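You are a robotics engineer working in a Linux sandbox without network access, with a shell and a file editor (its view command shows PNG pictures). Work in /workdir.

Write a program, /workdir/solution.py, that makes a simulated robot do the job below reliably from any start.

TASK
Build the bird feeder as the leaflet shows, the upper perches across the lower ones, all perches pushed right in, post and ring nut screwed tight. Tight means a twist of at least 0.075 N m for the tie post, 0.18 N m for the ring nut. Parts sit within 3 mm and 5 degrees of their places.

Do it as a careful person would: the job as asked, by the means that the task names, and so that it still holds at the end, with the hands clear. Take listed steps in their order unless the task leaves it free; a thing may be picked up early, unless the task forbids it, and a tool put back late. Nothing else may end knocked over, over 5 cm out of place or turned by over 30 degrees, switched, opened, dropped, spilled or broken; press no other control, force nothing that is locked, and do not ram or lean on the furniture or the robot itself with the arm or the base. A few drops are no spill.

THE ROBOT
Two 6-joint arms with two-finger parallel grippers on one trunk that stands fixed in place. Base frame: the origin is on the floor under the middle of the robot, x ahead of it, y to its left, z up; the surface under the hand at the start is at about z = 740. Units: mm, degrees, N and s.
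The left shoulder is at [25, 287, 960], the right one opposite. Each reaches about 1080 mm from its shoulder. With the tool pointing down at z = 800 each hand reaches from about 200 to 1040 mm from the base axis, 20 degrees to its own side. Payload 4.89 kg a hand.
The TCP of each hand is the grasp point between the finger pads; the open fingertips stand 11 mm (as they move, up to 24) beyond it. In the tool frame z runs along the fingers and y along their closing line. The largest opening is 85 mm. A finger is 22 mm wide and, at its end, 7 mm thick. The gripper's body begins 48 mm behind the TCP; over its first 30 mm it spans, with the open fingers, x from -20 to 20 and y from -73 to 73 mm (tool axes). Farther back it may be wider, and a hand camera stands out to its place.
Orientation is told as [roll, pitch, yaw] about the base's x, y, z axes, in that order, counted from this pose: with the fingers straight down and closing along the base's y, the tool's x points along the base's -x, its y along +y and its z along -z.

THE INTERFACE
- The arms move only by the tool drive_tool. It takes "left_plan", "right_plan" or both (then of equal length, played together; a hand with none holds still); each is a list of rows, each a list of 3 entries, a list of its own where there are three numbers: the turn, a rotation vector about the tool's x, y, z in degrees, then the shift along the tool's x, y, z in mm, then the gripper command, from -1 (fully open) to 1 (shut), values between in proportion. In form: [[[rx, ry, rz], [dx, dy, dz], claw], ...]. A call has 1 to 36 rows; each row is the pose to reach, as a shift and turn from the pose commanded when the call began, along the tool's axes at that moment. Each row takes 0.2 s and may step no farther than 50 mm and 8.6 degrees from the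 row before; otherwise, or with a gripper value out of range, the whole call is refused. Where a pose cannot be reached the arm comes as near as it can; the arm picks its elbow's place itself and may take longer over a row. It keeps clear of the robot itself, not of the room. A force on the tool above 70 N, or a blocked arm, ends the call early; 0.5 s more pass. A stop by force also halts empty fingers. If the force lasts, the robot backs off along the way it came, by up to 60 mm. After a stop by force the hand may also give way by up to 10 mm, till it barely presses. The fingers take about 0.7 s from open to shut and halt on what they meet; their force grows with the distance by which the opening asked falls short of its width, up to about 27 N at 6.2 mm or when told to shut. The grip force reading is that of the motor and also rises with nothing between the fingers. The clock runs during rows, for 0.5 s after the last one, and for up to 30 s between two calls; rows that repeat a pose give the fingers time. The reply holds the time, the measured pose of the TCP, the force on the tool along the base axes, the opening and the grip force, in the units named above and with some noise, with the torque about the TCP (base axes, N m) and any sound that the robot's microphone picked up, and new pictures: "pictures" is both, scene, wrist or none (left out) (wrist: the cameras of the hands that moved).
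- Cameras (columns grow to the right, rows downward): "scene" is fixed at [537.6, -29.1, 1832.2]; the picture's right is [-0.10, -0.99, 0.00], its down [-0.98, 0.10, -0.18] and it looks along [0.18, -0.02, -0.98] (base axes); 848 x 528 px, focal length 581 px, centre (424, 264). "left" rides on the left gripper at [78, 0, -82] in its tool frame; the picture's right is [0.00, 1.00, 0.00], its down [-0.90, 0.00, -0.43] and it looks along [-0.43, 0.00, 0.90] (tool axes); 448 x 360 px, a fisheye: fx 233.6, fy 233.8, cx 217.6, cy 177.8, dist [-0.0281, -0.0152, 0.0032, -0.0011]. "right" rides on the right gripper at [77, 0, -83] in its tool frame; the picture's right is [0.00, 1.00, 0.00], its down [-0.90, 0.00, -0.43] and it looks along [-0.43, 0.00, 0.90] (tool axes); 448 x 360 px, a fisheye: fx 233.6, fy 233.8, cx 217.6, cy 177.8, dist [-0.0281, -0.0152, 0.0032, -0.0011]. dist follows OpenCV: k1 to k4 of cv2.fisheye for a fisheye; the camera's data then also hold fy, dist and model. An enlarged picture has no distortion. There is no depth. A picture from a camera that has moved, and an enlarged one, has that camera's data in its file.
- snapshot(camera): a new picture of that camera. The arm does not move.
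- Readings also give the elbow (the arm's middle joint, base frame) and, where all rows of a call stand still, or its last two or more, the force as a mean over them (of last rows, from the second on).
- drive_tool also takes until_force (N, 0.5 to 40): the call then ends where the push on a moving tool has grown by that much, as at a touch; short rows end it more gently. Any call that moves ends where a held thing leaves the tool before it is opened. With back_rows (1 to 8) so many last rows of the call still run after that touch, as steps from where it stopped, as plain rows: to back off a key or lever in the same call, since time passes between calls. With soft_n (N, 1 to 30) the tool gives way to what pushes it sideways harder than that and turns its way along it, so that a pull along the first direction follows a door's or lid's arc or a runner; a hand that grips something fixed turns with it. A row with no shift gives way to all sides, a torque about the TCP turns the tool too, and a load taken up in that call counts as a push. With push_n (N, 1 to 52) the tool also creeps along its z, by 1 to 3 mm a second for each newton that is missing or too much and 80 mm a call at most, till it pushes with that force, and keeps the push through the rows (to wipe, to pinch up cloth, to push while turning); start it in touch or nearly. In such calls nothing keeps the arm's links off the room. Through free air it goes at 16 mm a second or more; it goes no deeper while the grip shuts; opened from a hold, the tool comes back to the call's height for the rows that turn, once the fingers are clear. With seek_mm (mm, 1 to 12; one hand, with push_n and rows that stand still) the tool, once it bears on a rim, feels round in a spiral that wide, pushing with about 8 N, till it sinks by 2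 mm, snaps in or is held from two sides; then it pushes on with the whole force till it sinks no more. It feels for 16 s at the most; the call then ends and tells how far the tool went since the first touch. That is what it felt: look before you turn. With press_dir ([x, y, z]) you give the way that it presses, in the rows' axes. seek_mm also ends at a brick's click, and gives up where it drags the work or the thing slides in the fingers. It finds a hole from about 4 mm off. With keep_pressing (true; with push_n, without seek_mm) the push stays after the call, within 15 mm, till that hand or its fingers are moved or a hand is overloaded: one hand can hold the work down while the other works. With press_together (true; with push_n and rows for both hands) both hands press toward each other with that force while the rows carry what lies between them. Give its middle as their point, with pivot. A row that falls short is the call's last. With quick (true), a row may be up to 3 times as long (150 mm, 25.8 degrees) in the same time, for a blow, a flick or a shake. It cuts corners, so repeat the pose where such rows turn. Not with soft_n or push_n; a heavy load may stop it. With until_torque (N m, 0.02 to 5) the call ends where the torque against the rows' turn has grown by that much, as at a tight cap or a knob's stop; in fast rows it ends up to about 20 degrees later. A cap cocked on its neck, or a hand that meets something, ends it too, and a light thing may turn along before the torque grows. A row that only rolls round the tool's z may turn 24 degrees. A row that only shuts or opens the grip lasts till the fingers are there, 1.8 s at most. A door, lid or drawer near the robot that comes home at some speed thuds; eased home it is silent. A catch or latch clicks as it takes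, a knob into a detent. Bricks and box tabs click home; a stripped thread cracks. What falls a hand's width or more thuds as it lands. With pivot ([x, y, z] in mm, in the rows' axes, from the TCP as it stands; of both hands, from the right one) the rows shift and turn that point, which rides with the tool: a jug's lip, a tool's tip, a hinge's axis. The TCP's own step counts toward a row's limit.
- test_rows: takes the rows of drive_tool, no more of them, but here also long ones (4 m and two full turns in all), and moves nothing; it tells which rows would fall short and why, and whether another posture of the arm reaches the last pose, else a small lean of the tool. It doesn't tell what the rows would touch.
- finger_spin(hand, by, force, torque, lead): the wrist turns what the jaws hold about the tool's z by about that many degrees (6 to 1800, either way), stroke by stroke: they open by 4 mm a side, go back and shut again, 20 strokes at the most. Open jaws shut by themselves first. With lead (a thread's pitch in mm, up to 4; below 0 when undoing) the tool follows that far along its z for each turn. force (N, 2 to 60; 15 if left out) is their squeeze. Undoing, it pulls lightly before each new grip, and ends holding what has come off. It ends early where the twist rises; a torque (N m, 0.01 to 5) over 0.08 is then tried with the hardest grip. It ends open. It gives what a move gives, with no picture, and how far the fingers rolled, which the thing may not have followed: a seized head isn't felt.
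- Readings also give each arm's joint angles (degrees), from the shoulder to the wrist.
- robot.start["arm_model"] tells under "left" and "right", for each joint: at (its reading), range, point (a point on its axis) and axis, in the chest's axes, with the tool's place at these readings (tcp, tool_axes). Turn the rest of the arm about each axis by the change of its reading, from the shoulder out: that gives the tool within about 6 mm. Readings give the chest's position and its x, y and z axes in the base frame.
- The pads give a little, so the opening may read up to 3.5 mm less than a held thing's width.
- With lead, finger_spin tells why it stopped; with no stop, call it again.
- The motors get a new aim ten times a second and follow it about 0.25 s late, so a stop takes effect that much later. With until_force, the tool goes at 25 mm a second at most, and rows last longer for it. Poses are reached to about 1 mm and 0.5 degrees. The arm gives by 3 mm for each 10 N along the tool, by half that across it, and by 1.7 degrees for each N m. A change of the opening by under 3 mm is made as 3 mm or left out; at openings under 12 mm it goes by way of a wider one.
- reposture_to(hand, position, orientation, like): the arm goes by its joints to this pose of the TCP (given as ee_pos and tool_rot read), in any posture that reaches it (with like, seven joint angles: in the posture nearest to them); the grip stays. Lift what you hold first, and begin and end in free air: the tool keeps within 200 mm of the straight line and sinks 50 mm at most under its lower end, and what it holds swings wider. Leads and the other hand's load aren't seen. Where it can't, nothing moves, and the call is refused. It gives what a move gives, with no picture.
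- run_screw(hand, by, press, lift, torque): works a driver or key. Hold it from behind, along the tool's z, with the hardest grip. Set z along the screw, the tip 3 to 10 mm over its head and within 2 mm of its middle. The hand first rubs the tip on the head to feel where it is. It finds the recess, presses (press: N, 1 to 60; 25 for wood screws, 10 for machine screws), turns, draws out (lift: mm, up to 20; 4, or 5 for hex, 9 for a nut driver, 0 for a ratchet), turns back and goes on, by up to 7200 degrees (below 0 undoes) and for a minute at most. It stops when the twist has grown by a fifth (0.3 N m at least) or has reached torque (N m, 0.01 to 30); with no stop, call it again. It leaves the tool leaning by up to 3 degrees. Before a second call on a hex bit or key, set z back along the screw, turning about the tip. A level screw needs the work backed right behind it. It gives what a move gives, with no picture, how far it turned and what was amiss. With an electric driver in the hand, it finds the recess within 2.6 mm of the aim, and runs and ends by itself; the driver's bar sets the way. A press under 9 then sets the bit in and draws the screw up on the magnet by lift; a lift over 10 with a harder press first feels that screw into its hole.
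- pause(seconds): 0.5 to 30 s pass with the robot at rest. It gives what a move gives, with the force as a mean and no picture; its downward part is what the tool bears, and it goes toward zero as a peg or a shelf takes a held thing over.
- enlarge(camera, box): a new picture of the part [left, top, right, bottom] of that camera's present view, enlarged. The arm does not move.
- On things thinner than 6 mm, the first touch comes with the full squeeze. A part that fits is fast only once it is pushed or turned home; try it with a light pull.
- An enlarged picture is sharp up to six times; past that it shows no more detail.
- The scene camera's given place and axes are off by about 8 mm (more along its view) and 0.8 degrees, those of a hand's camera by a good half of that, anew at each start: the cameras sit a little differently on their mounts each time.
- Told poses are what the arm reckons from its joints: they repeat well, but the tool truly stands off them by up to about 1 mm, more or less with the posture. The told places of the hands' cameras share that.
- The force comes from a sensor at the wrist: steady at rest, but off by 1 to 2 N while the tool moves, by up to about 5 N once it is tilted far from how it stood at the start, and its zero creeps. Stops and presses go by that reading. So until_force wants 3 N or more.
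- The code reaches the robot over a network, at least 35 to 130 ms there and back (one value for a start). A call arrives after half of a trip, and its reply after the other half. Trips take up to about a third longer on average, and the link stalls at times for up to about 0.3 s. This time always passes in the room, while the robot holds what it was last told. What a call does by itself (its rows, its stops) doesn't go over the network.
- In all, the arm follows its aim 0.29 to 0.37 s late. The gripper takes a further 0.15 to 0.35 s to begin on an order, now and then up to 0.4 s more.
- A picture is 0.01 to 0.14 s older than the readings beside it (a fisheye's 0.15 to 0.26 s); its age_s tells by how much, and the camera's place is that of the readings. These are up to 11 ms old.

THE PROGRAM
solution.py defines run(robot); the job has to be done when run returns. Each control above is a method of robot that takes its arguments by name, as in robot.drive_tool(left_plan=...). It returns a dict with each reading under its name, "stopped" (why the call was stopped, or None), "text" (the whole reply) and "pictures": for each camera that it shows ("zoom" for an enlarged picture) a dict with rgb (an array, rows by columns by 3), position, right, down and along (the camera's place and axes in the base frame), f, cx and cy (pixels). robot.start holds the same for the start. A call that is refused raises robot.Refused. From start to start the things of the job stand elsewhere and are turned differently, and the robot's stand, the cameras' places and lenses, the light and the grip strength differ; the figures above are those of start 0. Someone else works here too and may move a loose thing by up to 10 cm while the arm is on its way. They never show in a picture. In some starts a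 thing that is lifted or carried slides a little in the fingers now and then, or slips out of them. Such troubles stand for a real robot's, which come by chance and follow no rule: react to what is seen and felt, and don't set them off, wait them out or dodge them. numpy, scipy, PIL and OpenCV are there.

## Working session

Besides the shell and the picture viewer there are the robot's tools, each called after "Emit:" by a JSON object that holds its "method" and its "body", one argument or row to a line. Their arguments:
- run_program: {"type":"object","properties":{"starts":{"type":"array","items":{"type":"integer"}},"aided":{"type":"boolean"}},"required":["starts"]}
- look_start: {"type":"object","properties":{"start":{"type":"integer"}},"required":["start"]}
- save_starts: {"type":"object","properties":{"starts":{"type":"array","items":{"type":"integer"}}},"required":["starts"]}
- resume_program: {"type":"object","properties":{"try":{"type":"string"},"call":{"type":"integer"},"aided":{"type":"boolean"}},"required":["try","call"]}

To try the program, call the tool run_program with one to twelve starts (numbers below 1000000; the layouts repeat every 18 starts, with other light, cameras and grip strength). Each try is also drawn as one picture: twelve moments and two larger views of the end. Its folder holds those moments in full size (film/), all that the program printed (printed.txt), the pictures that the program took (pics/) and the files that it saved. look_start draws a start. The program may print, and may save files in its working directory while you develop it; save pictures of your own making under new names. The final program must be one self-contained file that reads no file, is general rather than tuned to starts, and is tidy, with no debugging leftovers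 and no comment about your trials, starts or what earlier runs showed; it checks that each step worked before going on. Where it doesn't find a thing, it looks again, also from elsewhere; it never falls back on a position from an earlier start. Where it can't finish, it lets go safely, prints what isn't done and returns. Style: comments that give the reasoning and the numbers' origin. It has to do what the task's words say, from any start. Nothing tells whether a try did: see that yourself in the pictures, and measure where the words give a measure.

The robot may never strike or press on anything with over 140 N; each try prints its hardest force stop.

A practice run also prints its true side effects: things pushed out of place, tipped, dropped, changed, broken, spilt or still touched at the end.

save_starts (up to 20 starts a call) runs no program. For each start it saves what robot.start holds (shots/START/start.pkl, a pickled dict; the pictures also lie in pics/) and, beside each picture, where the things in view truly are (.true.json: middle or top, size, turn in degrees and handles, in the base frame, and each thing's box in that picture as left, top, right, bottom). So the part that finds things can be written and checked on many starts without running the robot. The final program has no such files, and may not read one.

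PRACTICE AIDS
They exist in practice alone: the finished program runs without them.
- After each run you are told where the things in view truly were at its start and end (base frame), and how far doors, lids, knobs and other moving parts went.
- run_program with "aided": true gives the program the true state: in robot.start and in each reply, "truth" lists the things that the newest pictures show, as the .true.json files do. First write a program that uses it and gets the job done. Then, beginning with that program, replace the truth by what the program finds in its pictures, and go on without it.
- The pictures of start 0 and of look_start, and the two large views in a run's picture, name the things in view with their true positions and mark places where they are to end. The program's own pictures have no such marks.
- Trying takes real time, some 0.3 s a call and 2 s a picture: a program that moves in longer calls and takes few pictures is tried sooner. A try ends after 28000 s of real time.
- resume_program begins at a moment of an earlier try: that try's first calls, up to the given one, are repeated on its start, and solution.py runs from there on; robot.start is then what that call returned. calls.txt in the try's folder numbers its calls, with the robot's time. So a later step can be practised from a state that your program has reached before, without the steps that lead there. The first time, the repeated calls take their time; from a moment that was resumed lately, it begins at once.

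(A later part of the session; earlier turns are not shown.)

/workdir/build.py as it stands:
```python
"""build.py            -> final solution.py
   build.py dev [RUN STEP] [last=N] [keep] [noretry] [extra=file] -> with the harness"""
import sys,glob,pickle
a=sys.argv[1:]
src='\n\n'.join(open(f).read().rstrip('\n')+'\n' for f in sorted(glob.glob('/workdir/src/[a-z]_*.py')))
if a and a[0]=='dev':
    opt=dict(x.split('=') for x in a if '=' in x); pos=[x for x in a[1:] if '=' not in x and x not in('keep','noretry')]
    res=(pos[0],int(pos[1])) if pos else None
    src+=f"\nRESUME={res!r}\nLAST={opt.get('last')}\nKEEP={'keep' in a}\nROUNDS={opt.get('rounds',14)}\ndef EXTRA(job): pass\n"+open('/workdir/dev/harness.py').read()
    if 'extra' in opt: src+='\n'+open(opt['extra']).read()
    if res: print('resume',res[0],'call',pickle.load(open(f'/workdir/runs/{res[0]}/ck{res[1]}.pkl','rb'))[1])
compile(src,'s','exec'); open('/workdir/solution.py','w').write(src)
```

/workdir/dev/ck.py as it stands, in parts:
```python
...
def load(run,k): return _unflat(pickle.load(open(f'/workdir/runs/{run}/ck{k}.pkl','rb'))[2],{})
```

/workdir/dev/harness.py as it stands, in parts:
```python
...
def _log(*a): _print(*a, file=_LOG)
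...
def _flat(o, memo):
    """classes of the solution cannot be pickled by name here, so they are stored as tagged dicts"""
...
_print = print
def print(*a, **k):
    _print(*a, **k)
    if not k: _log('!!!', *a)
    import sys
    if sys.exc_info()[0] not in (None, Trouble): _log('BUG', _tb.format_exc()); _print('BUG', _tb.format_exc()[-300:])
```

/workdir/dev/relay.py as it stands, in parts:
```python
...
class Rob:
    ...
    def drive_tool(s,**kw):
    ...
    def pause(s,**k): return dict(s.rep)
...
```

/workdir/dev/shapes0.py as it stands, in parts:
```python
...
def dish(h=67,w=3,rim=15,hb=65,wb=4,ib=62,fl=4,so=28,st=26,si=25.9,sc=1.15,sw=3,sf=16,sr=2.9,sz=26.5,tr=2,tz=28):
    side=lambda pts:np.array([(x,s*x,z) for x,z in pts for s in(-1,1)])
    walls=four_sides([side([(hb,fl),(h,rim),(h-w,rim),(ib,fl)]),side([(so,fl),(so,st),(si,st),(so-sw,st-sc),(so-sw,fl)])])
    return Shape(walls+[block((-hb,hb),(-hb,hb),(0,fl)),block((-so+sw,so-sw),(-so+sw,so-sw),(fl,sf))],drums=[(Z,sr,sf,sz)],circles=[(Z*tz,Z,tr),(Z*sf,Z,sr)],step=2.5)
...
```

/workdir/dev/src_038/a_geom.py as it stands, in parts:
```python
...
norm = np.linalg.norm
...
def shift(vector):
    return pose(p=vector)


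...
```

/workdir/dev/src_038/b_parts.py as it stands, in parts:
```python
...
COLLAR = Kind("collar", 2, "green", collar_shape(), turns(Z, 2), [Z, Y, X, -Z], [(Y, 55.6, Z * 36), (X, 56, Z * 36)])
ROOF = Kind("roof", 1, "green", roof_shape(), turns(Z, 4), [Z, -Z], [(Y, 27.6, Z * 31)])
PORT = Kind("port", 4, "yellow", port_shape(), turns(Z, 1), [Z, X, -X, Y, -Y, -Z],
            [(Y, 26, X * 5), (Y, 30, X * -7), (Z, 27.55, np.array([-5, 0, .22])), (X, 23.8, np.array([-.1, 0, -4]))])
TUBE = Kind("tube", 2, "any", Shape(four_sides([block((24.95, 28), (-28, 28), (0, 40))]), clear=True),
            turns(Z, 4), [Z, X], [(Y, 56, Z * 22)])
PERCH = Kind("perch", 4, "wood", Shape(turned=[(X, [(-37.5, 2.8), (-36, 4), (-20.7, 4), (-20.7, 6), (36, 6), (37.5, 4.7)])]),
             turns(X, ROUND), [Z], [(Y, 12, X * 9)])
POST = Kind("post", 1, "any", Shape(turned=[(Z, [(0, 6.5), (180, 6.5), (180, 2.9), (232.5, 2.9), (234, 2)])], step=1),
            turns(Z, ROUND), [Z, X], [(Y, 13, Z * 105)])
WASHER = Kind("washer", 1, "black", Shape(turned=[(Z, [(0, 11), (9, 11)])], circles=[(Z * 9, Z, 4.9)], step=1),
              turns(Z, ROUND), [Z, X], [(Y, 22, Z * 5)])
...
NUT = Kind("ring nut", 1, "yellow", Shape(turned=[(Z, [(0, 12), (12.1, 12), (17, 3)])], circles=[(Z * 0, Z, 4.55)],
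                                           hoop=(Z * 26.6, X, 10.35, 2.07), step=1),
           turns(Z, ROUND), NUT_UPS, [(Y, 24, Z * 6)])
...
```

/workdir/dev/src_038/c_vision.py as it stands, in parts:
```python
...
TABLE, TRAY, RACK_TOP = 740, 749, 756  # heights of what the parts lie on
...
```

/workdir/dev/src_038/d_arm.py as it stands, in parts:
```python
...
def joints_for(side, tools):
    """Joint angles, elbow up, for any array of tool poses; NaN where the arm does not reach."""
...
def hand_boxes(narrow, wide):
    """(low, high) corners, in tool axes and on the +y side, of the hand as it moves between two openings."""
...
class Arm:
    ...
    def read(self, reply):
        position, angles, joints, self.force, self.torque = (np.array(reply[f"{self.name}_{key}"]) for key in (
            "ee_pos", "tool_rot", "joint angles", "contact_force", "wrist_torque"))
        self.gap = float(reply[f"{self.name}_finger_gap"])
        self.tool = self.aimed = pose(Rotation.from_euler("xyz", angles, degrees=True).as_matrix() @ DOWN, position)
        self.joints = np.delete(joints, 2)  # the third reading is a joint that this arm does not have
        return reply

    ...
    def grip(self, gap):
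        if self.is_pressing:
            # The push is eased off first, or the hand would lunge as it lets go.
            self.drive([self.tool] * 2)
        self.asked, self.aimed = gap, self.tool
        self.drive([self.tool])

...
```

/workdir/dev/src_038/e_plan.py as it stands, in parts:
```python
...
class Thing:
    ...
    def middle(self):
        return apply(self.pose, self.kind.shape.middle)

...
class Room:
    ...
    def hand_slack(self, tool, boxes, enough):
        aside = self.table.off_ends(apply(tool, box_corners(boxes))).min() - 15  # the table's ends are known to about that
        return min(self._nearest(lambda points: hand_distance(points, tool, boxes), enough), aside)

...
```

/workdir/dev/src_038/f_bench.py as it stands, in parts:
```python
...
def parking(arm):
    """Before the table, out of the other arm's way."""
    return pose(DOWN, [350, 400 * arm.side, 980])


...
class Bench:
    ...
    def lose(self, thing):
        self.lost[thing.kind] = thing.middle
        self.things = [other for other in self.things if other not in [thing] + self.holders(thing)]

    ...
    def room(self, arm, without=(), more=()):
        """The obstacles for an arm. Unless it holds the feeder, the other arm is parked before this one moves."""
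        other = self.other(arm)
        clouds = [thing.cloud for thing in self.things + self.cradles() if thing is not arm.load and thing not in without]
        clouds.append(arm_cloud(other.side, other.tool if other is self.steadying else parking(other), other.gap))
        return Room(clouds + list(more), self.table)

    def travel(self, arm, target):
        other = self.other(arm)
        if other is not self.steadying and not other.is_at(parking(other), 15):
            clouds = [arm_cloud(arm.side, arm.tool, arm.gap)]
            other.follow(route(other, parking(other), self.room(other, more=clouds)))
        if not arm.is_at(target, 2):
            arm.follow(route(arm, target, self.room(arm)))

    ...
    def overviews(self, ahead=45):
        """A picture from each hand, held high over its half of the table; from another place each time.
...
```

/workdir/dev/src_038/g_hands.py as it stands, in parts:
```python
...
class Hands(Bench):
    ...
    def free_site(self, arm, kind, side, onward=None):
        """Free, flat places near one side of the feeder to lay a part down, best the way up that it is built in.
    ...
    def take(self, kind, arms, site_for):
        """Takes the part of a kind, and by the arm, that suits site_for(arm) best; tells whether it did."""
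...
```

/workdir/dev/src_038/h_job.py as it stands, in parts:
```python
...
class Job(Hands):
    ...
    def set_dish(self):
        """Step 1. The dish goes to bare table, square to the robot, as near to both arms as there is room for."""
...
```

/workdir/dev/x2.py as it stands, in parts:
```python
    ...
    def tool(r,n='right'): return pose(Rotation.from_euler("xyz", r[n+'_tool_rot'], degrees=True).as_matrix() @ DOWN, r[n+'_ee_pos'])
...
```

```bash
cd /workdir; W=180 ./lg 038_start140 2 2 | grep -v "plan " | awk '/pause/{next} {print}' | head -110
```

```text
=== 2 post call 101 sim 134s real
 #102 141s l 26 p[736.8 106. 799.1] r[0. 60. 90.] F[1. 4.2 -2.9] g67.6
 #103 fit dish 0.43 n998 at [736.8 35.8 753.6] moved [0. 0.9 -0.3 0. 0.1 -0. ] vs truth [-0.2 -0.2 -0.4]
 #104 143s l 2 p[736.8 106. 799.2] r[-0. 60. 90.] F[1. 4.5 -2.6] g67.6
 #105 146s l 15 {'until_force': 5} p[736.5 50.9 765.5] r[0. 60. 91.] F[0.5 4.5 -2.7] g67.6
 #106 149s l 1 p[736.5 51.1 765.4] r[0. 60. 91.] F[1. 4.9 -2.7] g56.0
 #107 154s r 17 p[822.9 -278.2 905. ] r[-0. -45. -0.] F[-1.1 3. -1.3] g85.3
 #108 155s r 1 p[822.9 -278.3 905. ] r[-0. -45. -0.] F[-1.2 2.6 -1.1] g24.4
 #109 fit foot 0.55 n273 at [875.8 -278.2 789.2] moved [-1.1 1. 0.1 0.3 0.4 -0.3]
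 #109 fit foot 0.55 n273 at [876. -278.2 789. ] moved [-0.1 0. 0. 0. 0. -0.1]
 #110 157s r 2 p[824.3 -278.1 905.9] r[-0. -45. -0.] F[-0.2 2.7 -1.3] g24.4
 #111 161s r 15 {'until_force': 5} p[869.4 -277.9 860.7] r[0. -45. -1.] F[-0.3 3.3 -1.2] g24.4
 #112 162s r 1 p[869.4 -277.8 860.8] r[0. -45. -1.] F[-0.2 2.8 -1.3] g12.7
 #113 165s r 9 p[869.9 -277.6 905.6] r[0. -45. -1.] F[-0.7 3.2 -1.9] g12.7
 #114 172s r 28 p[734.9 28.8 895.2] r[-0. -45. 90.] F[-0.6 0.7 -0.9] g12.7
 #115 fit post 0.32 n44 at [735.4 35.4 900.4] moved [0.1 -0.3 -0. 0.1 0.3 -0.1]
 #115 fit post 0.36 n44 at [735.1 35.9 900.2] moved [0.4 -0. 0.1 0.2 3. -0.3]
 #116 fit dish 0.39 n731 at [736.5 35.6 753.2] moved [-0.4 -0.2 -0.4 -0.2 0.1 -0. ] vs truth [-0.5 -0.4 -0.8]
 #117 fit dish 0.39 n714 at [736.5 35.6 753.1] moved [0.1 -0. -0.1 -0. 0. 0. ] vs truth [-0.5 -0.4 -0.9]
 #118 173s r 2 p[736.6 29.5 889.1] r[0. -45. 90.] F[-4.4 1.7 14.8] g12.7
 #119 175s r 18 {'until_force': 8} p[736.5 29.5 889.2] r[0. -45. 90.] F[-2.3 -0.2 0.4] g12.7 STOP: the force on the tool changed by as much as was asked
 left 17.8 8
 #120 177s r 2 {'until_force': 10} p[736.3 29.4 889.1] r[0. -45. 89.] F[-1.5 -0.1 -0.3] g12.7 STOP: the force on the tool changed by as much as was asked
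 #121 fit post 0.32 n44 at [736.8 36. 894.3] moved [0. -0.2 -0. 0.2 0.2 -0.2]
 #121 fit post 0.35 n44 at [737. 36.1 894.3] moved [0. -0.2 -0. 0. 0.5 -0.1]
 #122 fit dish 0.42 n754 at [736.8 35.4 753. ] moved [0.2 -0.2 -0.1 -0. -0. 0. ] vs truth [-0.2 -0.6 -1. ]
 #123 178s r 2 p[737. 29.5 889.1] r[0. -45. 90.] F[-6. 0.5 13.9] g12.7
 #124 180s r 18 {'until_force': 8} p[736.8 29.6 889.1] r[0. -45. 90.] F[-2.3 -0.3 -0.1] g12.7 STOP: the force on the tool changed by as much as was asked
 #125 198s r 2 {'push_n': 10, 'seek_mm': 2, 'press_dir': [0.7095517802693205, -0.001343372127591973, 0.7046520179975104]} p[736.4 29.8 889. ] r[0. -45. 89.] F[-0.4 -0.6 7.2] g12.7 
 left 17.7 8
 #126 199s r 2 {'until_force': 10} p[736.5 30. 889. ] r[0. -45. 90.] F[0.2 -1. 0.2] g12.7 STOP: the force on the tool changed by as much as was asked
 #127 fit post 0.32 n44 at [737. 36.6 894.2] moved [0. -0.3 -0. 0.2 0.1 -0.2]
 #127 fit post 0.33 n44 at [737.1 36.6 894.3] moved [-0. -0.2 -0. -0.1 0.2 0.1]
 #128 fit dish 0.43 n754 at [736.8 35.9 753.3] moved [0.1 0.4 0.3 -0. -0. 0.1] vs truth [-0.2 -0.1 -0.7]
 #129 201s r 2 p[736.5 30.4 888.9] r[0. -45. 89.] F[-0.7 -2.1 13.4] g12.7
 #130 203s r 18 {'until_force': 8} p[736. 30.5 888.9] r[0. -45. 89.] F[1.1 -1.6 -0.8] g12.7 STOP: the force on the tool changed by as much as was asked
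 #131 220s r 2 {'push_n': 10, 'seek_mm': 3, 'press_dir': [0.7097479159838996, -0.0027511237681582044, 0.7044503723290396]} p[736.1 30.7 888.8] r[1. -45. 88.] F[-2.3 -3.4 6.4] g12.7
 left 17.3 8
 #132 222s r 2 {'until_force': 10} p[736. 31.1 888.9] r[0. -45. 90.] F[-0.1 -1.4 -0.2] g12.7 STOP: the force on the tool changed by as much as was asked
 #133 fit post 0.25 n44 at [736.5 37.7 894.1] moved [0. -0.3 -0. 0.2 0.1 -0.3]
 #133 fit post 0.31 n44 at [736.6 38.1 894. ] moved [0.3 -0.1 0.1 0.1 2.5 -0.1]
 #134 fit dish 0.43 n745 at [736.4 36.5 753.2] moved [-0.4 0.7 -0.1 -0.1 0. 0.3] vs truth [0.4 -0.5 -0.8]
 #135 223s r 2 p[735.8 31. 888.5] r[1. -47. 90.] F[-0.6 -1.9 12.1] g12.7
 #136 225s r 17 {'until_force': 8} p[735.5 31.3 888.4] r[1. -47. 90.] F[0. -2.3 -0.1] g12.7 STOP: the force on the tool changed by as much as was asked
 #137 243s r 2 {'push_n': 10, 'seek_mm': 4, 'press_dir': [0.7336061904818941, -0.0034864179567197476, 0.6795658924463998]} p[736.6 34.1 888.9] r[1. -47. 93.] F[-3.4 -7.7 5.9] g12.7
 left 17.5 8
 #138 244s r 1 {'until_force': 12} p[737.2 34.9 889.4] r[1. -46. 93.] F[-1.8 -4.6 -3. ] g12.7
!!! post: the post does not go home
 #141 248s l 1 p[736.4 54.2 766.2] r[1. 60. 91.] F[1.1 4.3 -3.3] g66.8
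 #142 250s l 9 p[735.8 108.7 798.2] r[0. 60. 90.] F[0.8 4.1 -2.9] g66.8
 #143 255s l 20 p[351. 398.6 980.2] r[0. -0. -0.] F[0.5 -0.5 -0.1] g66.8
 #144 262s r 28 p[868.3 -275.9 903.4] r[1. -47. -2.] F[-0.6 2.8 -2. ] g12.7
 #145 264s r 25 {'until_force': 4} p[869.8 -277.6 894.6] r[1. -47. -2.] F[-0.1 1.6 -2.7] g12.7 STOP: the force on the tool changed by as much as was asked
 #146 265s r 1 p[868.6 -276.5 895.4] r[1. -47. -2.] F[-1.2 3. -1.1] g23.7
 #147 268s r 9 p[821.2 -277. 939.4] r[1. -47. -2.] F[-0.6 3.7 -1.9] g23.7
 #148 272s r 17 p[350.2 -399.3 979.8] r[0. -0. 0.] F[0.2 0.9 0. ] g23.7
 #149 278s l 23 p[842.8 151.8 1148.8] r[-0. -8. 0.] F[0.3 -0.1 -1. ] g66.8
 #150 279s l 1 p[842.9 151.8 1148.8] r[-0. -8. 0.] F[0.3 -0.1 -0.8] g85.3
 #166 286s l 23 p[351.4 401.2 979.4] r[0. -0. -0.] F[0.4 -0.1 -0.3] g85.3
 #167 292s r 23 p[842.1 -150.9 1147.5] r[-0. -8. -0.] F[-0.4 0.4 0. ] g23.7
 #168 294s r 1 p[842.1 -151. 1148.2] r[0. -8. -0.] F[-0.1 0.5 -0.7] g85.3
 #183 fit feeder 0.53 n319 at [734.7 39.7 753. ] moved [-1.7 3.1 -0.1 -0. -0. 0.4] vs truth [-0.3 -2.3 -1. ]
 #183 fit feeder 0.56 n352 at [736. 42.1 753.1] moved [-0.4 5.6 -0.1 0. -0. 0.4] vs truth [1. 0.1 -0.9]
 #183 fit roof 0.58 n615 at [1004.2 -224.6 767.6] moved [-0.7 -0.1 1. 0.1 -0.1 0.1] vs truth [0.2 -0.6 0.6]
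 #183 fit collar 0.39 n773 at [980.7 340.4 779.5] moved [0.3 0.6 -1. -0.1 -0.1 0. ] vs truth [0.7 -1.6 -1.5]
 #183 fit collar 0.30 n794 at [979.2 444.4 778.2] moved [-0.1 0.9 -0.9 -0.2 0.3 0.1] vs truth [1.2 -0.6 -2.8]
 #183 fit port 0.61 n317 at [777.5 216.7 754.6] moved [0.1 -0.1 -1.3 -0.4 0.5 0.1] vs truth [-0.5 -2.3 0.6]
 #183 fit port 0.59 n460 at [817.6 388.7 763.6] moved [0. -0. -0.4 -0.1 0. -0.1] vs truth [-0.4 -2.3 0.6]
 #183 fit port 0.60 n610 at [923.4 239.7 764.7] moved [-0.6 -0.3 1. 0.1 0.1 0.1] vs truth [-0.6 -2.3 1.7]
 #183 fit port 0.66 n602 at [773. 401.3 765.6] moved [-0.1 -1. 1.1 -0.1 0.4 0.2] vs truth [0. -3.7 2.6]
 #183 fit ring nut 0.44 n179 at [755.4 -196.4 756.8] moved [-0.8 2.6 2.3 0.1 0.1 -14.1]
 #183 fit ring nut 0.44 n179 at [755.4 -196.4 756.7] moved [2.8 2.2 -0.6 0.4 -0.1 0.3]
 #183 fit perch 0.66 n144 at [861.7 -119.7 760.6] moved [-0.5 -0.5 0.4 0.1 -0. 0. ] vs truth [0.7 -0.7 -1.4]
 #183 fit perch 0.71 n143 at [904. -119.8 759.8] moved [-0.7 -0.6 0.3 0.2 0. 0. ] vs truth [1. -0.8 -2.2]
 #183 fit perch 0.67 n154 at [777.4 -119.4 760.2] moved [-0.4 -0.8 0.8 -0. 0. 0. ] vs truth [0.4 -0.4 -1.8]
 #183 fit perch 0.63 n142 at [819.7 -119.4 759.5] moved [-0.7 -0.8 1.1 0.2 0. -0.1] vs truth [0.7 -0.4 -2.5]
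 #183 fit post 0.33 n262 at [876.3 -278.4 899.7] moved [-0.3 -0.1 -0.2 0.6 0.3 -0. ]
 #183 fit washer 0.65 n156 at [840.1 -268.7 752.2] moved [-0.5 -0.4 0.4 -0.4 -0. -0.1] vs truth [0.1 -0.7 -0.8]
 #183 fit tube 0.45 n668 at [835.9 293.3 768.6] moved [-0.1 0.5 -0.9 0.7 0.6 0.2] vs truth [-0.1 -1.7 -0.4]
 #183 fit tube 0.49 n668 at [870.1 482.8 768.7] moved [-0.1 0. -0.4 -0. 0. -0.1] vs truth [0.1 -2.2 -0.3]
 recognised collar 0.45 at [979.4 444.7 777.9] up [0. 0. 1.]
 recognised collar 0.46 at [979.3 444.6 778. ] up [0. 0. 1.]
 recognised collar 0.45 at [979.4 444.6 777.9] up [0. 0. 1.]
 recognised collar 0.46 at [979.3 444.6 778. ] up [0. 0. 1.]
 recognised post 0.48 at [835.6 -526.2 867.1] up [0. -0. 1.]
 recognised post 0.41 at [687.9 116.8 751.9] up [1. -0. 0.]
 recognised post 0.40 at [854.3 -40.7 753.5] up [1. 0. 0.]
 recognised post 0.40 at [854.3 -40.5 753.9] up [1. 0. 0.]
 recognised post 0.30 at [673.6 -309.5 751.1] up [1. 0. -0.]
 recognised post 0.40 at [854.3 -40.6 753.5] up [1. 0. 0.]
 recognised post 0.32 at [848.4 -37.4 752.1] up [1. 0. 0.]
 recognised post 0.50 at [670.3 -149.7 753.1] up [1. -0. 0.]
 #184 321s r 23 p[351.1 -401. 980. ] r[0. -0. 0.] F[0.2 0. 0.1] g85.3
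 #185 326s l 21 p[734.6 113.3 799.4] r[-0. 60. 91.] F[1.1 4.7 -3.3] g85.3
 #186 328s l 1 p[734.6 113.3 799.4] r[-0. 60. 91.] F[1.2 4.5 -3.2] g67.2
 #187 fit dish 0.44 n1000 at [734.9 40.7 753.5] moved [-1.1 -1.3 -0.5 0. 0. 0.1] vs truth [-0.1 -1.3 -0.5]
 #188 329s l 2 p[733.5 111.8 798.6] r[1. 60. 91.] F[0.9 4.5 -3.2] g67.2
 #189 333s l 16 {'until_force': 5} p[735.8 55.2 765.6] r[0. 60. 91.] F[0.7 4. -2.9] g67.2
 #190 335s l 1 p[735.6 55.3 765.7] r[0. 60. 91.] F[0.7 4.4 -2.9] g56.0
 #191 340s r 18 p[670.3 -155.8 836. ] r[0. 14. -91.] F[-1.3 -0.2 -0.3] g85.3
 #192 342s r 1 p[670.4 -155.8 836. ] r[0. 14. -91.] F[-1.3 -0.2 -0.3] g23.9
 #193 fit post 0.15 n219 at [670.6 -148.7 754.2] moved [0.3 1. 1. 0.7 0. 1.8]
!!! post: a post is not where it was
 #196 346s l 1 p[735.7 55.2 765.7] r[0. 60. 91.] F[1.1 4.3 -3.1] g66.8
 #197 348s l 9 p[734.2 111.1 798.4] r[-0. 60. 91.] F[1.1 4.2 -3.1] g66.8
 #198 353s r 18 p[349.5 -399.7 978.5] r[0. 0. -0.] F[-0.3 0.5 -0.3] g23.9
 #199 358s l 21 p[823.4 151.7 1149.4] r[0. -8. 0.] F[0.8 -0.4 -1.3] g66.8
 #200 359s l 1 p[823.4 151.8 1149.4] r[0. -8. -0.] F[0.6 -0.5 -1.4] g85.3
 #216 366s l 21 p[348.3 396.9 981. ] r[-0. 0. 0.] F[0.1 -0.4 -0.2] g85.3
 #217 371s r 21 p[823.1 -150.5 1148.4] r[-0. -8. -0.] F[-0.5 0.4 -0.2] g23.9
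```

View /workdir/runs/038_start140/film.png

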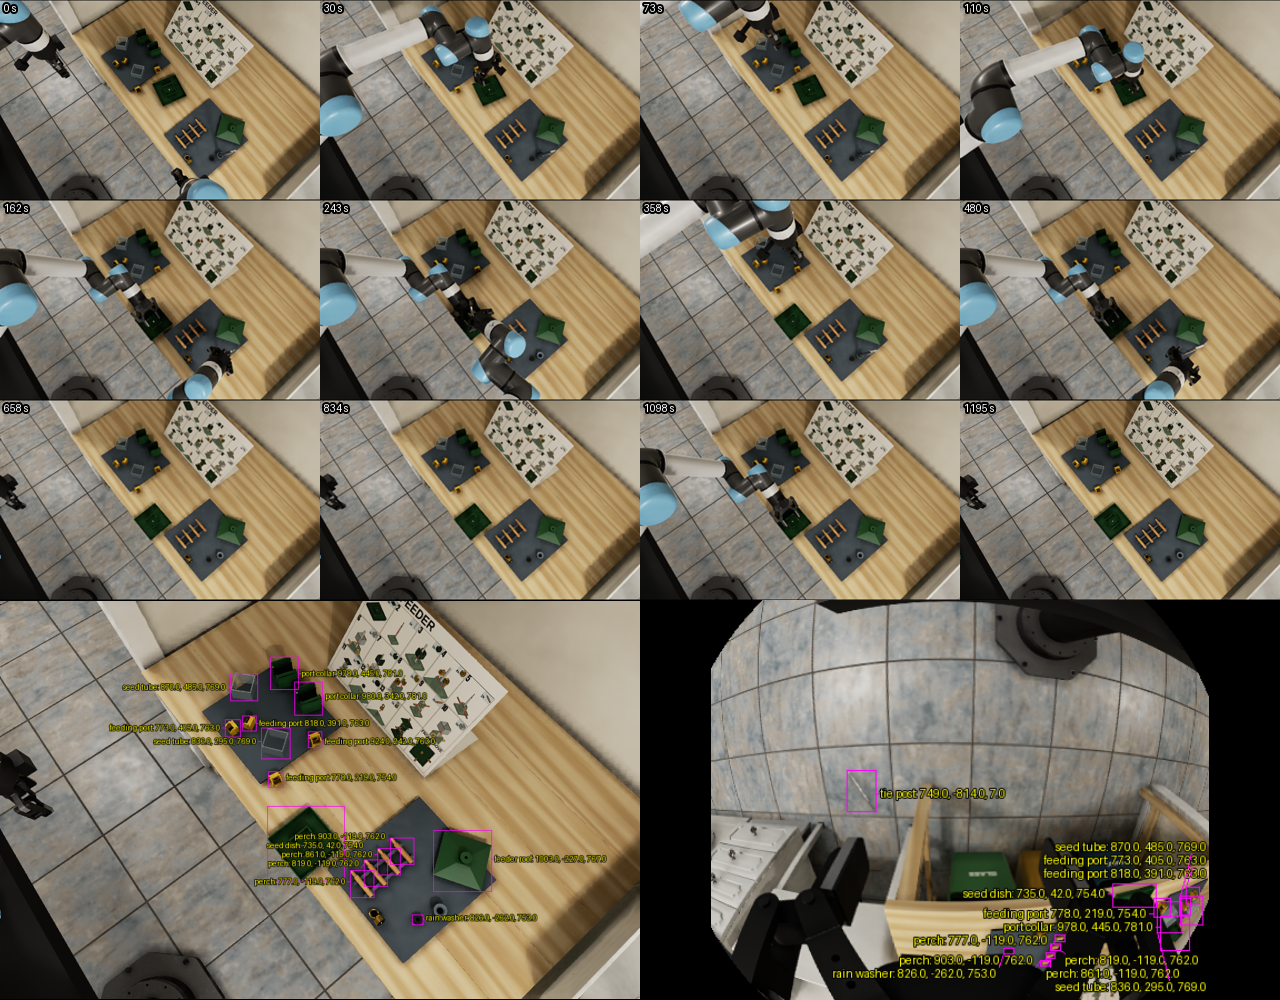

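```bash
cd /workdir; cat dev/mont.py | head -20; ls runs/038_start140/fits | awk -F_ '$1>=109 && $1<=140' | tr '\n' ' '; cd dev; python3 mont.py ../runs/038_start140/fits/0115_post.jpg ../runs/038_start140/fits/0121_post.jpg ../runs/038_start122/fits/0115_post.jpg ../runs/038_start140/fits/0116_dish.jpg
```

```text
import sys,cv2,numpy as np,glob
def mont(ims,cols,out,w=None,labels=None):
    if w: ims=[cv2.resize(i,(w,int(i.shape[0]*w/i.shape[1])),interpolation=cv2.INTER_AREA if w<i.shape[1] else cv2.INTER_CUBIC) for i in ims]
    H=max(i.shape[0] for i in ims);W=max(i.shape[1] for i in ims)
    rows=(len(ims)+cols-1)//cols
    M=np.zeros((rows*H,cols*W,3),np.uint8)
    for k,i in enumerate(ims):
        i=i.copy()
        if labels: cv2.putText(i,str(labels[k]),(4,16),0,.5,(0,0,255),1,cv2.LINE_AA)
        M[k//cols*H:k//cols*H+i.shape[0],k%cols*W:k%cols*W+i.shape[1]]=i
    cv2.imwrite(out,M)
if __name__=='__main__':
    cols=int(sys.argv[1]); w=int(sys.argv[2]); fs=sys.argv[3:]
    mont([cv2.imread(f) for f in fs],cols,'/workdir/pics/m.png',w or None,[f.split('/')[-1][:-4] for f in fs])
0109_foot.jpg 0115_post.jpg 0116_dish.jpg 0117_dish.jpg 0121_post.jpg 0122_dish.jpg 0127_post.jpg 0128_dish.jpg 0133_post.jpg 0134_dish.jpg Traceback (most recent call last):
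  File "/workdir/dev/mont.py", line 13, in <module>
    cols=int(sys.argv[1]); w=int(sys.argv[2]); fs=sys.argv[3:]
ValueError: invalid literal for int() with base 10: '../runs/038_start140/fits/0115_post.jpg'
```

View /workdir/pics/m.png

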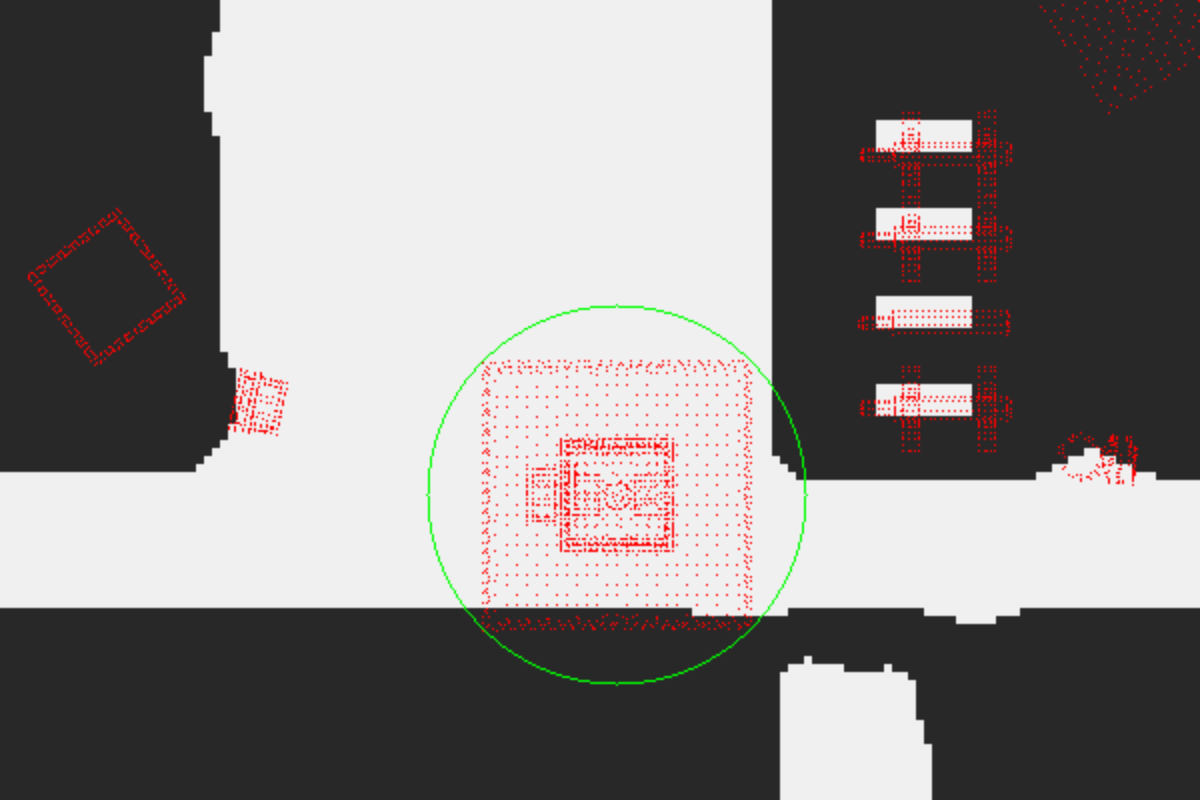

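```bash
cd /workdir/dev; python3 mont.py 3 430 ../runs/038_start140/fits/0115_post.jpg ../runs/038_start140/fits/0121_post.jpg ../runs/038_start122/fits/0115_post.jpg ../runs/038_start140/fits/0116_dish.jpg ../runs/038_start140/fits/0122_dish.jpg ../runs/038_start122/fits/0116_dish.jpg
```

```text
(no output)
```

View /workdir/pics/m.png

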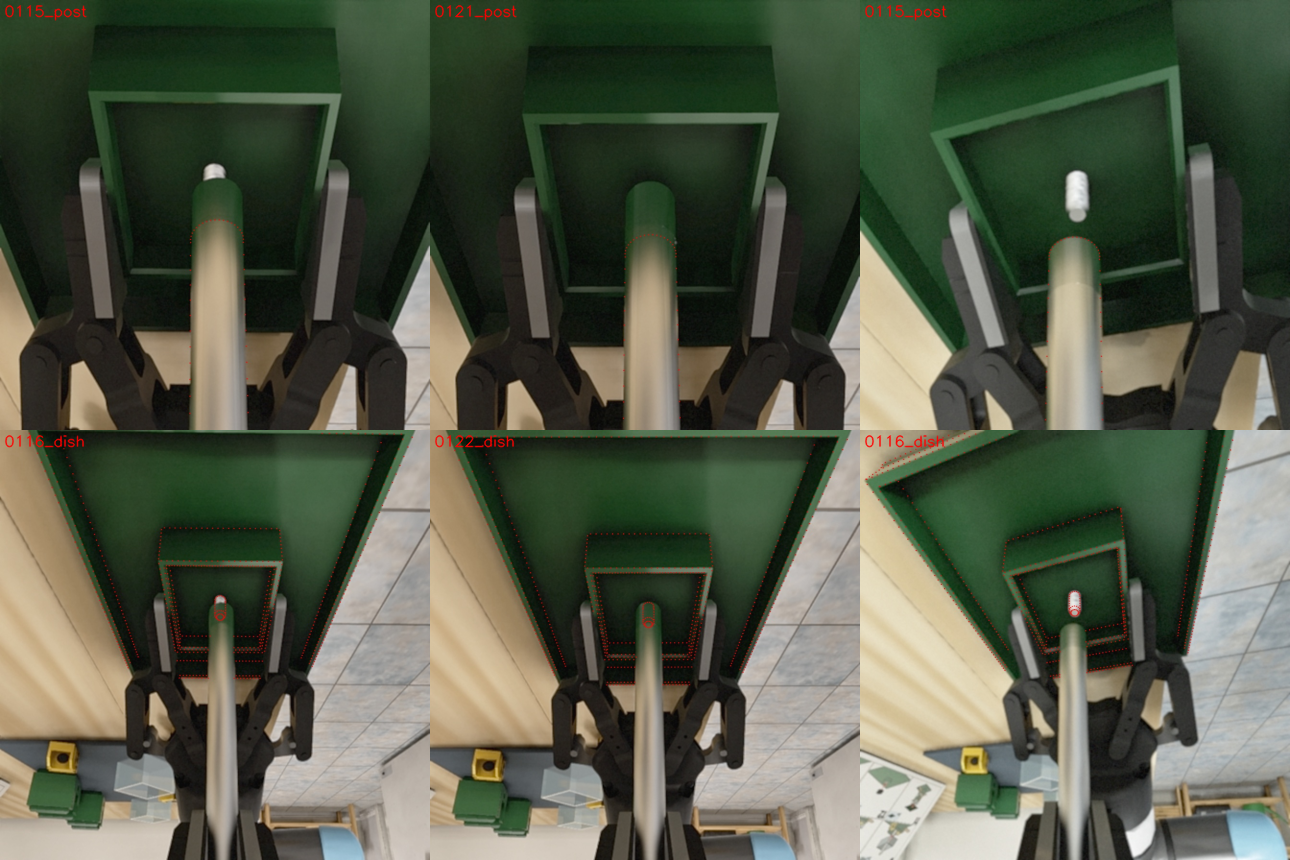

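```bash
cd /workdir; W=180 ./lg 038_start164 17 17 | grep -v "plan " | head -32 | cut -c1-220; echo; W=180 ./lg 038_start122 14 14 | grep -v "plan " | grep -E "tube|!!!|^ #[0-9]+ [0-9]+s l [0-9]+ .*g5|STOP" | head -70
```

```text
=== 17 ring nut call 503 sim 1113s real
 #504 1122s r 21 p[349.6 -399.2 977.6] r[0. 0. 0.] F[1.1 -1.2 -0.4] g32.4
 #505 1126s l 19 p[706. 64.3 917.7] r[1. -60. -90.] F[-0.9 0.9 -1.6] g66.8
 #506 fit dish 0.48 n543 at [704.8 -19.7 753.6] moved [-3.3 -0.9 -1.8 -0.1 0.4 -0.1] vs truth [-1.2 -0.7 -0.4]
 #507 1128s l 2 p[705.1 63.8 915.4] r[-0. -60. -90.] F[-1. 1.2 -1.6] g66.8
 #508 1132s l 16 {'until_force': 5} p[704.8 6.7 882.6] r[-0. -60. -90.] F[-0.9 0.8 -1.7] g66.8
 #509 1134s l 1 p[704.8 6.8 882.8] r[-0. -60. -90.] F[-1.1 1.2 -1.9] g56.0
 #510 1139s r 18 p[679.2 -341.4 841.5] r[1. -1. 103.] F[0.3 -1.3 -0.5] g32.4
 #511 1141s r 1 p[679.1 -341.5 841.5] r[1. -1. 103.] F[0. -1.4 -0.7] g35.6
 #512 fit ring nut 0.23 n196 at [676. -336.8 765. ] moved [-0.8 0.7 0.8 0. 0.7 0.3]
 #512 fit ring nut 0.48 n198 at [676.2 -338.4 769.1] moved [-0.4 -0.8 4.6 12.2 2.4 1.6]
 recognised ring nut 0.56 at [676.1 -338.4 768.6] up [0. 0. 1.]
 #512 fit ring nut 0.55 n193 at [676. -338.4 768.6] moved [0. -0.2 0.2 0.7 -0.2 -0.7]
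 #512 fit ring nut 0.54 n196 at [676. -338.2 768.5] moved [-0. -0.2 0.1 0.1 -0.1 -0.1]
 #513 1143s r 2 p[675.8 -338. 840.2] r[-0. 0. 105.] F[-0.2 -1.2 -0.9] g35.6
 #514 1147s r 16 {'until_force': 5} p[676.3 -338. 775.3] r[0. -0. 105.] F[0.2 -0.9 -0.2] g35.6
 #515 1148s r 1 p[676.3 -338. 775.3] r[0. -0. 105.] F[0.3 -0.6 0. ] g23.2
 #516 1151s r 9 p[675.8 -337.9 819.8] r[0. -0. 105.] F[0.4 -1.1 -1.2] g23.2
 #517 1154s r 21 p[667.8 -92.3 1043.3] r[0. 0. 27.] F[0.8 -1.4 -0.8] g0.0 heard: thud STOP: the held thing left the tool
!!! ring nut: the ring nut slipped out of the right hand
 #518 1155s r pause {'seconds': 0.5} p[667.8 -92.4 1043.4] r[0. 0. 27.] F[0.5 -1. -0.2] g0.0 heard: thud, thud
 #519 1156s r pause {'seconds': 0.5} p[667.8 -92.4 1043.5] r[0. 0. 27.] F[0.4 -0.9 -0.2] g0.0
 #520 1158s r 1 p[667.7 -92.4 1043.5] r[0. 0. 27.] F[0.4 -1.1 -0.2] g34.0
 #521 1160s r 9 p[667.5 -92.2 1108.4] r[0. 0. 27.] F[-0.2 -0.9 -0.5] g34.0
 #522 1162s l 1 p[704.8 6.8 882.9] r[-0. -60. -90.] F[-1. 0.9 -1.9] g67.2
 #523 1164s l 9 p[704.9 63.5 915.2] r[-0. -60. -90.] F[-0.3 0.3 -1.9] g67.2
 #524 1168s r 17 p[350. -399.9 979.9] r[-0. 0. -0.] F[0.5 -0.5 -0.3] g34.0
 #525 1174s l 23 p[793.9 150. 1149.4] r[0. -8. -0.] F[0.7 0.8 0.4] g67.2
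 #526 1175s l 1 p[793.9 150.1 1149.3] r[0. -8. -0.] F[0.7 0.9 0.3] g85.2
 #542 1182s l 19 p[350.3 399.7 978.5] r[0. -0. -0.] F[0.2 0.8 0.5] g85.2
 #543 1187s r 19 p[792.4 -149.4 1149.4] r[0. -8. -0.] F[-0.2 -0.8 -1.1] g34.0
 #544 1188s r 1 p[792.7 -149.9 1150.3] r[0. -8. -0.] F[-0.2 -1. -0.2] g85.2

=== 14 tube 2 call 467 sim 1064s real
 #470 fit tube 0.55 n668 at [869.7 486.2 769.5] moved [-0.1 -0.2 0.3 -0. -0.2 0.1] vs truth [-0.3 1.2 0.5]
 #470 fit tube 0.55 n668 at [869.8 486.2 769.5] moved [-0.9 -0.8 0.5 0. -0.2 0. ] vs truth [-0.2 1.2 0.5]
 #473 1085s l 1 p[866.3 482.5 784.4] r[-0. -45. 42.] F[2.1 0.7 0.4] g56.0
 #474 1088s l 9 p[866. 483.4 828.9] r[-0. -45. 42.] F[2.3 0.9 -0.5] g56.0
 #475 1091s l 19 p[781.1 115.4 1042.1] r[-0. -45. 8.] F[0.8 -0.1 -0.8] g0.0 heard: thud STOP: the held thing left the tool
!!! tube 2: the tube slipped out of the left hand
 recognised tube 0.33 at [800.1 -117.3 768.9] up [1. 0. 0.]
 recognised tube 0.35 at [873.2 -117.2 769.5] up [1. 0. 0.]
 recognised tube 0.37 at [720.9 278.8 774.7] up [1. 0.2 -0. ]
 recognised tube 0.37 at [720.9 271.8 775.8] up [1. -0.2 0. ]
 recognised tube 0.38 at [720.9 316.6 776.6] up [1. 0.2 -0. ]
 recognised tube 0.39 at [757.1 -77.7 774.6] up [1. 0.2 0. ]
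 recognised tube 0.39 at [764.8 -69.2 773.1] up [1. 0. -0.2]
 recognised tube 0.38 at [720.8 338.4 776.4] up [1. 0. 0.]
 recognised tube 0.41 at [757. -272.8 776.5] up [0.9 -0.3 0. ]
 recognised tube 0.38 at [761. 260.9 774.2] up [1. 0.2 0. ]
 recognised tube 0.43 at [902. 127.3 768.2] up [1. 0. -0.]
 recognised tube 0.38 at [717. -233.6 774.8] up [1. -0.2 -0. ]
 recognised tube 0.38 at [720.9 273.5 776.5] up [1. -0.2 0. ]
 recognised tube 0.39 at [757.2 -134.4 777.9] up [0.9 -0.4 -0. ]
 recognised tube 0.40 at [900.8 126.6 768.8] up [1. -0. -0.]
 recognised tube 0.43 at [895.1 156.5 767. ] up [-0. -0. 1.]
 #519 fit tube 0.10 n614 at [892.7 163.4 764.1] moved [-2.4 6.9 -2.9 -1. 0.7 3.1]
!!! tube 2: a tube is not where it was
 recognised tube 0.67 at [632.7 215.6 773.8] up [-0.2 0.2 1. ]
 recognised tube 0.38 at [756. -75.2 773.9] up [1. 0.2 0. ]
 recognised tube 0.37 at [819.9 -117.2 768.8] up [1. -0. -0.]
 recognised tube 0.38 at [678.4 270. 775. ] up [1. 0.2 0.2]
 recognised tube 0.40 at [822.1 -117.2 768.7] up [1. 0. -0.]
 recognised tube 0.67 at [659.7 269.5 779.7] up [1. 0.2 0.1]
 recognised tube 0.40 at [700. 300. 780.] up [1. 0.2 -0.1]
 recognised tube 0.75 at [644.6 -107.7 776. ] up [1. -0.2 -0.2]
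 recognised tube 0.39 at [755.8 -77.4 773.9] up [1. 0.2 0. ]
 recognised tube 0.79 at [640.4 276.5 773.3] up [1. 0. 0.2]
 recognised tube 0.71 at [644.2 -101.5 773.9] up [1. -0.1 0.2]
 recognised tube 0.79 at [640.3 277.4 772.5] up [1. -0. -0.2]
 recognised tube 0.72 at [659.8 329. 781. ] up [1. 0. -0.1]
 recognised tube 0.41 at [756. -273.1 775.8] up [0.9 -0.3 0. ]
 recognised tube 0.38 at [759.7 260.7 774.2] up [1. -0.2 0. ]
 recognised tube 0.39 at [756. -89.3 776.4] up [0.9 0.4 -0. ]
 recognised tube 0.80 at [637.7 417. 774.8] up [1. -0. 0.2]
 recognised tube 0.36 at [934.7 257.8 773.7] up [1. -0. -0.]
 recognised tube 0.36 at [933.7 257.8 774.8] up [1. -0. 0.]
 recognised tube 0.35 at [935.8 257.8 774.6] up [1. 0.2 0. ]
 recognised tube 0.41 at [847.6 206.2 774.3] up [1. 0.1 0.2]
 recognised tube 0.35 at [935.6 257.8 774.8] up [1. -0.2 -0. ]
 recognised tube 0.36 at [934.5 257.7 775.9] up [1. -0.2 -0. ]
 recognised tube 0.42 at [847.5 206.6 775.3] up [1. -0.1 0.2]
 recognised tube 0.40 at [806.7 207.6 774.4] up [1. 0.1 -0.2]
 recognised tube 0.36 at [937.5 257.9 770.6] up [1. 0. 0.]
 recognised tube 0.38 at [898.7 128.5 772.7] up [1. 0. 0.]
 recognised tube 0.44 at [901.8 127.3 768.4] up [1. 0. -0.]
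 recognised tube 0.38 at [848.9 209.4 772.6] up [1. 0. -0.2]
 recognised tube 0.40 at [806.5 204.9 775.3] up [1. -0.1 0.2]
 recognised tube 0.45 at [901.8 127.3 768.5] up [1. -0. 0.]
 recognised tube 0.37 at [851.4 138.8 775.5] up [1. 0.2 -0.1]
 recognised tube 0.32 at [884. 163.6 770.3] up [1. -0. -0.]
 recognised tube 0.42 at [785.7 90.7 773.9] up [1. 0.1 0. ]
 recognised tube 0.32 at [883.8 163.6 770.6] up [1. 0. 0.]
 recognised tube 0.35 at [853.1 82.8 774.3] up [1. 0.1 -0.1]
 recognised tube 0.34 at [899.4 123. 775.4] up [1. 0.2 0.2]
 recognised tube 0.37 at [851.4 139.7 774. ] up [1. 0.2 -0.1]
 recognised tube 0.42 at [901.5 127.2 768.3] up [1. -0. 0.]
 recognised tube 0.37 at [851.3 138.6 777.3] up [1. -0.2 0.1]
 recognised tube 0.41 at [901.5 127.2 768.3] up [1. -0. 0.]
 recognised tube 0.42 at [901.5 127.2 768.3] up [1. -0. 0.]
 recognised tube 0.43 at [901.5 127.2 768.3] up [1. -0. 0.]
 recognised tube 0.37 at [851.4 139.5 774.3] up [1. 0.2 -0.1]
 recognised tube 0.43 at [901.5 127.2 768.3] up [1. -0. 0.]
```

```bash
cd /workdir; grep -h -B2 "slipped out" runs/0[23]*/log.txt | grep -E "left the|gone|slipped|thud|sound" | sed -E 's/ +/ /g' | cut -c1-260 | head -60
```

```text
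 #926 1992s r 9 p[ 666.3 -279.6 821.6] r[ 0. 33. -44.] F[-1.7 -1.2 -0.6] g0.0 stopped in row 9 (right hand): the held thing left the tool
!!! ring nut: the ring nut slipped out of the right hand
 #425 1132s l 9 p[816.8 190. 823. ] r[ 0. -0. 0.] F[ 0.6 0.3 -0.5] g0.0 stopped in row 9 (left hand): the held thing left the tool
!!! port 4: the port slipped out of the left hand
 #255 566s l 21 p[794.5 178.3 878.8] r[ 0. -14. -10.] F[-0.2 0.1 0. ] g0.0 stopped in row 5 (left hand): the held thing left the tool
!!! port 2: the port slipped out of the left hand
 #355 783s l 19 p[898.5 275.2 903.2] r[ 12. -43. 30.] F[ 0.7 -0.8 3.2] g0.0 stopped in row 5 (left hand): the held thing left the tool
!!! collar 2: the collar slipped out of the left hand
 #482 1031s l 26 p[736.2 97.2 926.1] r[-6. 4. 4.] F[ 0.4 0.1 -0.1] g0.0 heard: thud stopped in row 24 (left hand): the held thing left the tool
!!! port 4: the port slipped out of the left hand
 #220 457s l 9 p[636.5 292.6 822. ] r[ 0. -30. 45.] F[-0.6 -1. 1.5] g0.0 stopped in row 9 (left hand): the held thing left the tool
!!! port 1: the port slipped out of the left hand
 #513 1220s r 17 p[ 797.9 -344.8 911.9] r[-0. -0. -5.] F[-0.9 0. 0.2] g0.0 stopped in row 6 (right hand): the held thing left the tool
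!!! washer: the washer slipped out of the right hand
 #389 909s l 27 p[729.6 133. 928. ] r[ -2. -6. -36.] F[1.1 0.6 0.3] g0.0 heard: thud stopped in row 16 (left hand): the held thing left the tool
!!! port 4: the port slipped out of the left hand
 #475 1091s l 19 p[ 781.1 115.4 1042.1] r[ -0. -45. 8.] F[ 0.8 -0.1 -0.8] g0.0 heard: thud stopped in row 13 (left hand): the held thing left the tool
!!! tube 2: the tube slipped out of the left hand
 #148 351s l 31 p[864.8 307.4 890.3] r[ 11. -38. 85.] F[-2.3 -1.4 -0.2] g3.2 stopped in row 6 (left hand): the held thing left the tool
!!! collar 1: the collar slipped out of the left hand
 #583 1186s r 18 p[ 851.3 -134.9 949.8] r[-0. -0. 13.] F[ 0.4 0. -0.3] g0.0 heard: thud stopped in row 8 (right hand): the held thing left the tool
!!! washer: the washer slipped out of the right hand
 #517 1154s r 21 p[ 667.8 -92.3 1043.3] r[ 0. 0. 27.] F[ 0.8 -1.4 -0.8] g0.0 heard: thud stopped in row 13 (right hand): the held thing left the tool
!!! ring nut: the ring nut slipped out of the right hand
```

```bash
cd /workdir; cat > dev/x_drop.py <<'E'
def _dump(p): return dict(rgb=cv2.imencode('.png', p.rgb)[1], camera=p.camera, f=p.f, centre=p.centre)
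def _truth(job):
    for a in job.arms: job.travel(a, parking(a))
    _ROBOT.snapshot(camera='scene'); return _ROBOT.truth
def EXTRA(job):
    rng = np.random.default_rng(int(_os.getcwd().split('start')[-1])); out = []
    def over():
        job.surveys = 0; ps = job.overviews(); out.append(dict(pics=[_dump(p) for p in ps], truth=_truth(job), job=_flat(job, {}))); _pk.dump(out, open('drops.pkl', 'wb'))
    over(); job.set_dish()
    names = dict(perch='perch', tube='seed tube', washer='rain washer', port='feeding port', post='tie post', collar='port collar', roof='feeder roof'); names['ring nut'] = 'ring nut'
    for n, kind in enumerate([PERCH, TUBE, WASHER, NUT, PERCH, PORT, PERCH, TUBE, PORT, PERCH, COLLAR, ROOF, POST]):
        try:
            if not job.take(kind, job.arms, lambda arm: job.free_site(arm, kind, arm.side)): _log('cannot take', kind.name); continue
            arm = job.left if job.left.load else job.right
            h = rng.choice([85, 260]) if kind is not POST else 60
            for _ in range(30):
                p = np.array([job.table.front + rng.uniform(110, 260), job.dish.middle[1] + arm.side * rng.uniform(-20, 160), TABLE + h])
                at = shift(p - np.r_[arm.load.middle[:2], arm.load.lowest]) @ arm.tool
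                A, B = shift(Y * arm.side * 90) @ at, shift(Y * arm.side * -70) @ at
                if not np.isnan(joints_for(arm.side, np.array([A, B]))).any() and min(job.room(arm).hand_slack(T, hand_boxes(0, 85), 25) for T in (A, at, B)) > 20: break
            job.travel(arm, A); thing = arm.load; arm.load = None
            ys = [10, 30, 60, 90, 120, 145, 160, 160, 160]; g = float(np.clip(1 - 2 * (arm.gap + 14) / 85, -1, 1))
            rows = [[[0, 0, 0], (arm.tool[:3, :3].T @ (Y * -arm.side * y)).tolist(), 1. if k < 1 else g] for k, y in enumerate(ys)]
            arm.read(_ROBOT.drive_tool(**{arm.name + '_plan': rows})); arm.asked = arm.gap
            job.lose(thing); _ROBOT.pause(seconds=3); tr = _truth(job)
            c = [np.array(t['centre']) for t in tr if t['name'] == names[kind.name]]
            old = [np.array(t['centre']) for t in (out[-1].get('last') or out[-1]['truth']) if t['name'] == names[kind.name]]
            new = [x for x in c if all(norm(x - o) > 4 for o in old)]; out[-1]['last'] = tr
            _print(f'DROP {kind.name} h{h} at {p[:2].round()} front {job.table.front} ->', [(x - p * [1, 1, 0]).round().tolist() for x in new])
        except Trouble as e:
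            print('trouble', e)
            for a in job.arms:
                if a.load: job.lose(a.load); a.load = None; a.grip(85)
        if n in (3, 7, 12): over()
E
python3 build.py dev last=1 extra=dev/x_drop.py
```

```text
(no output)
```

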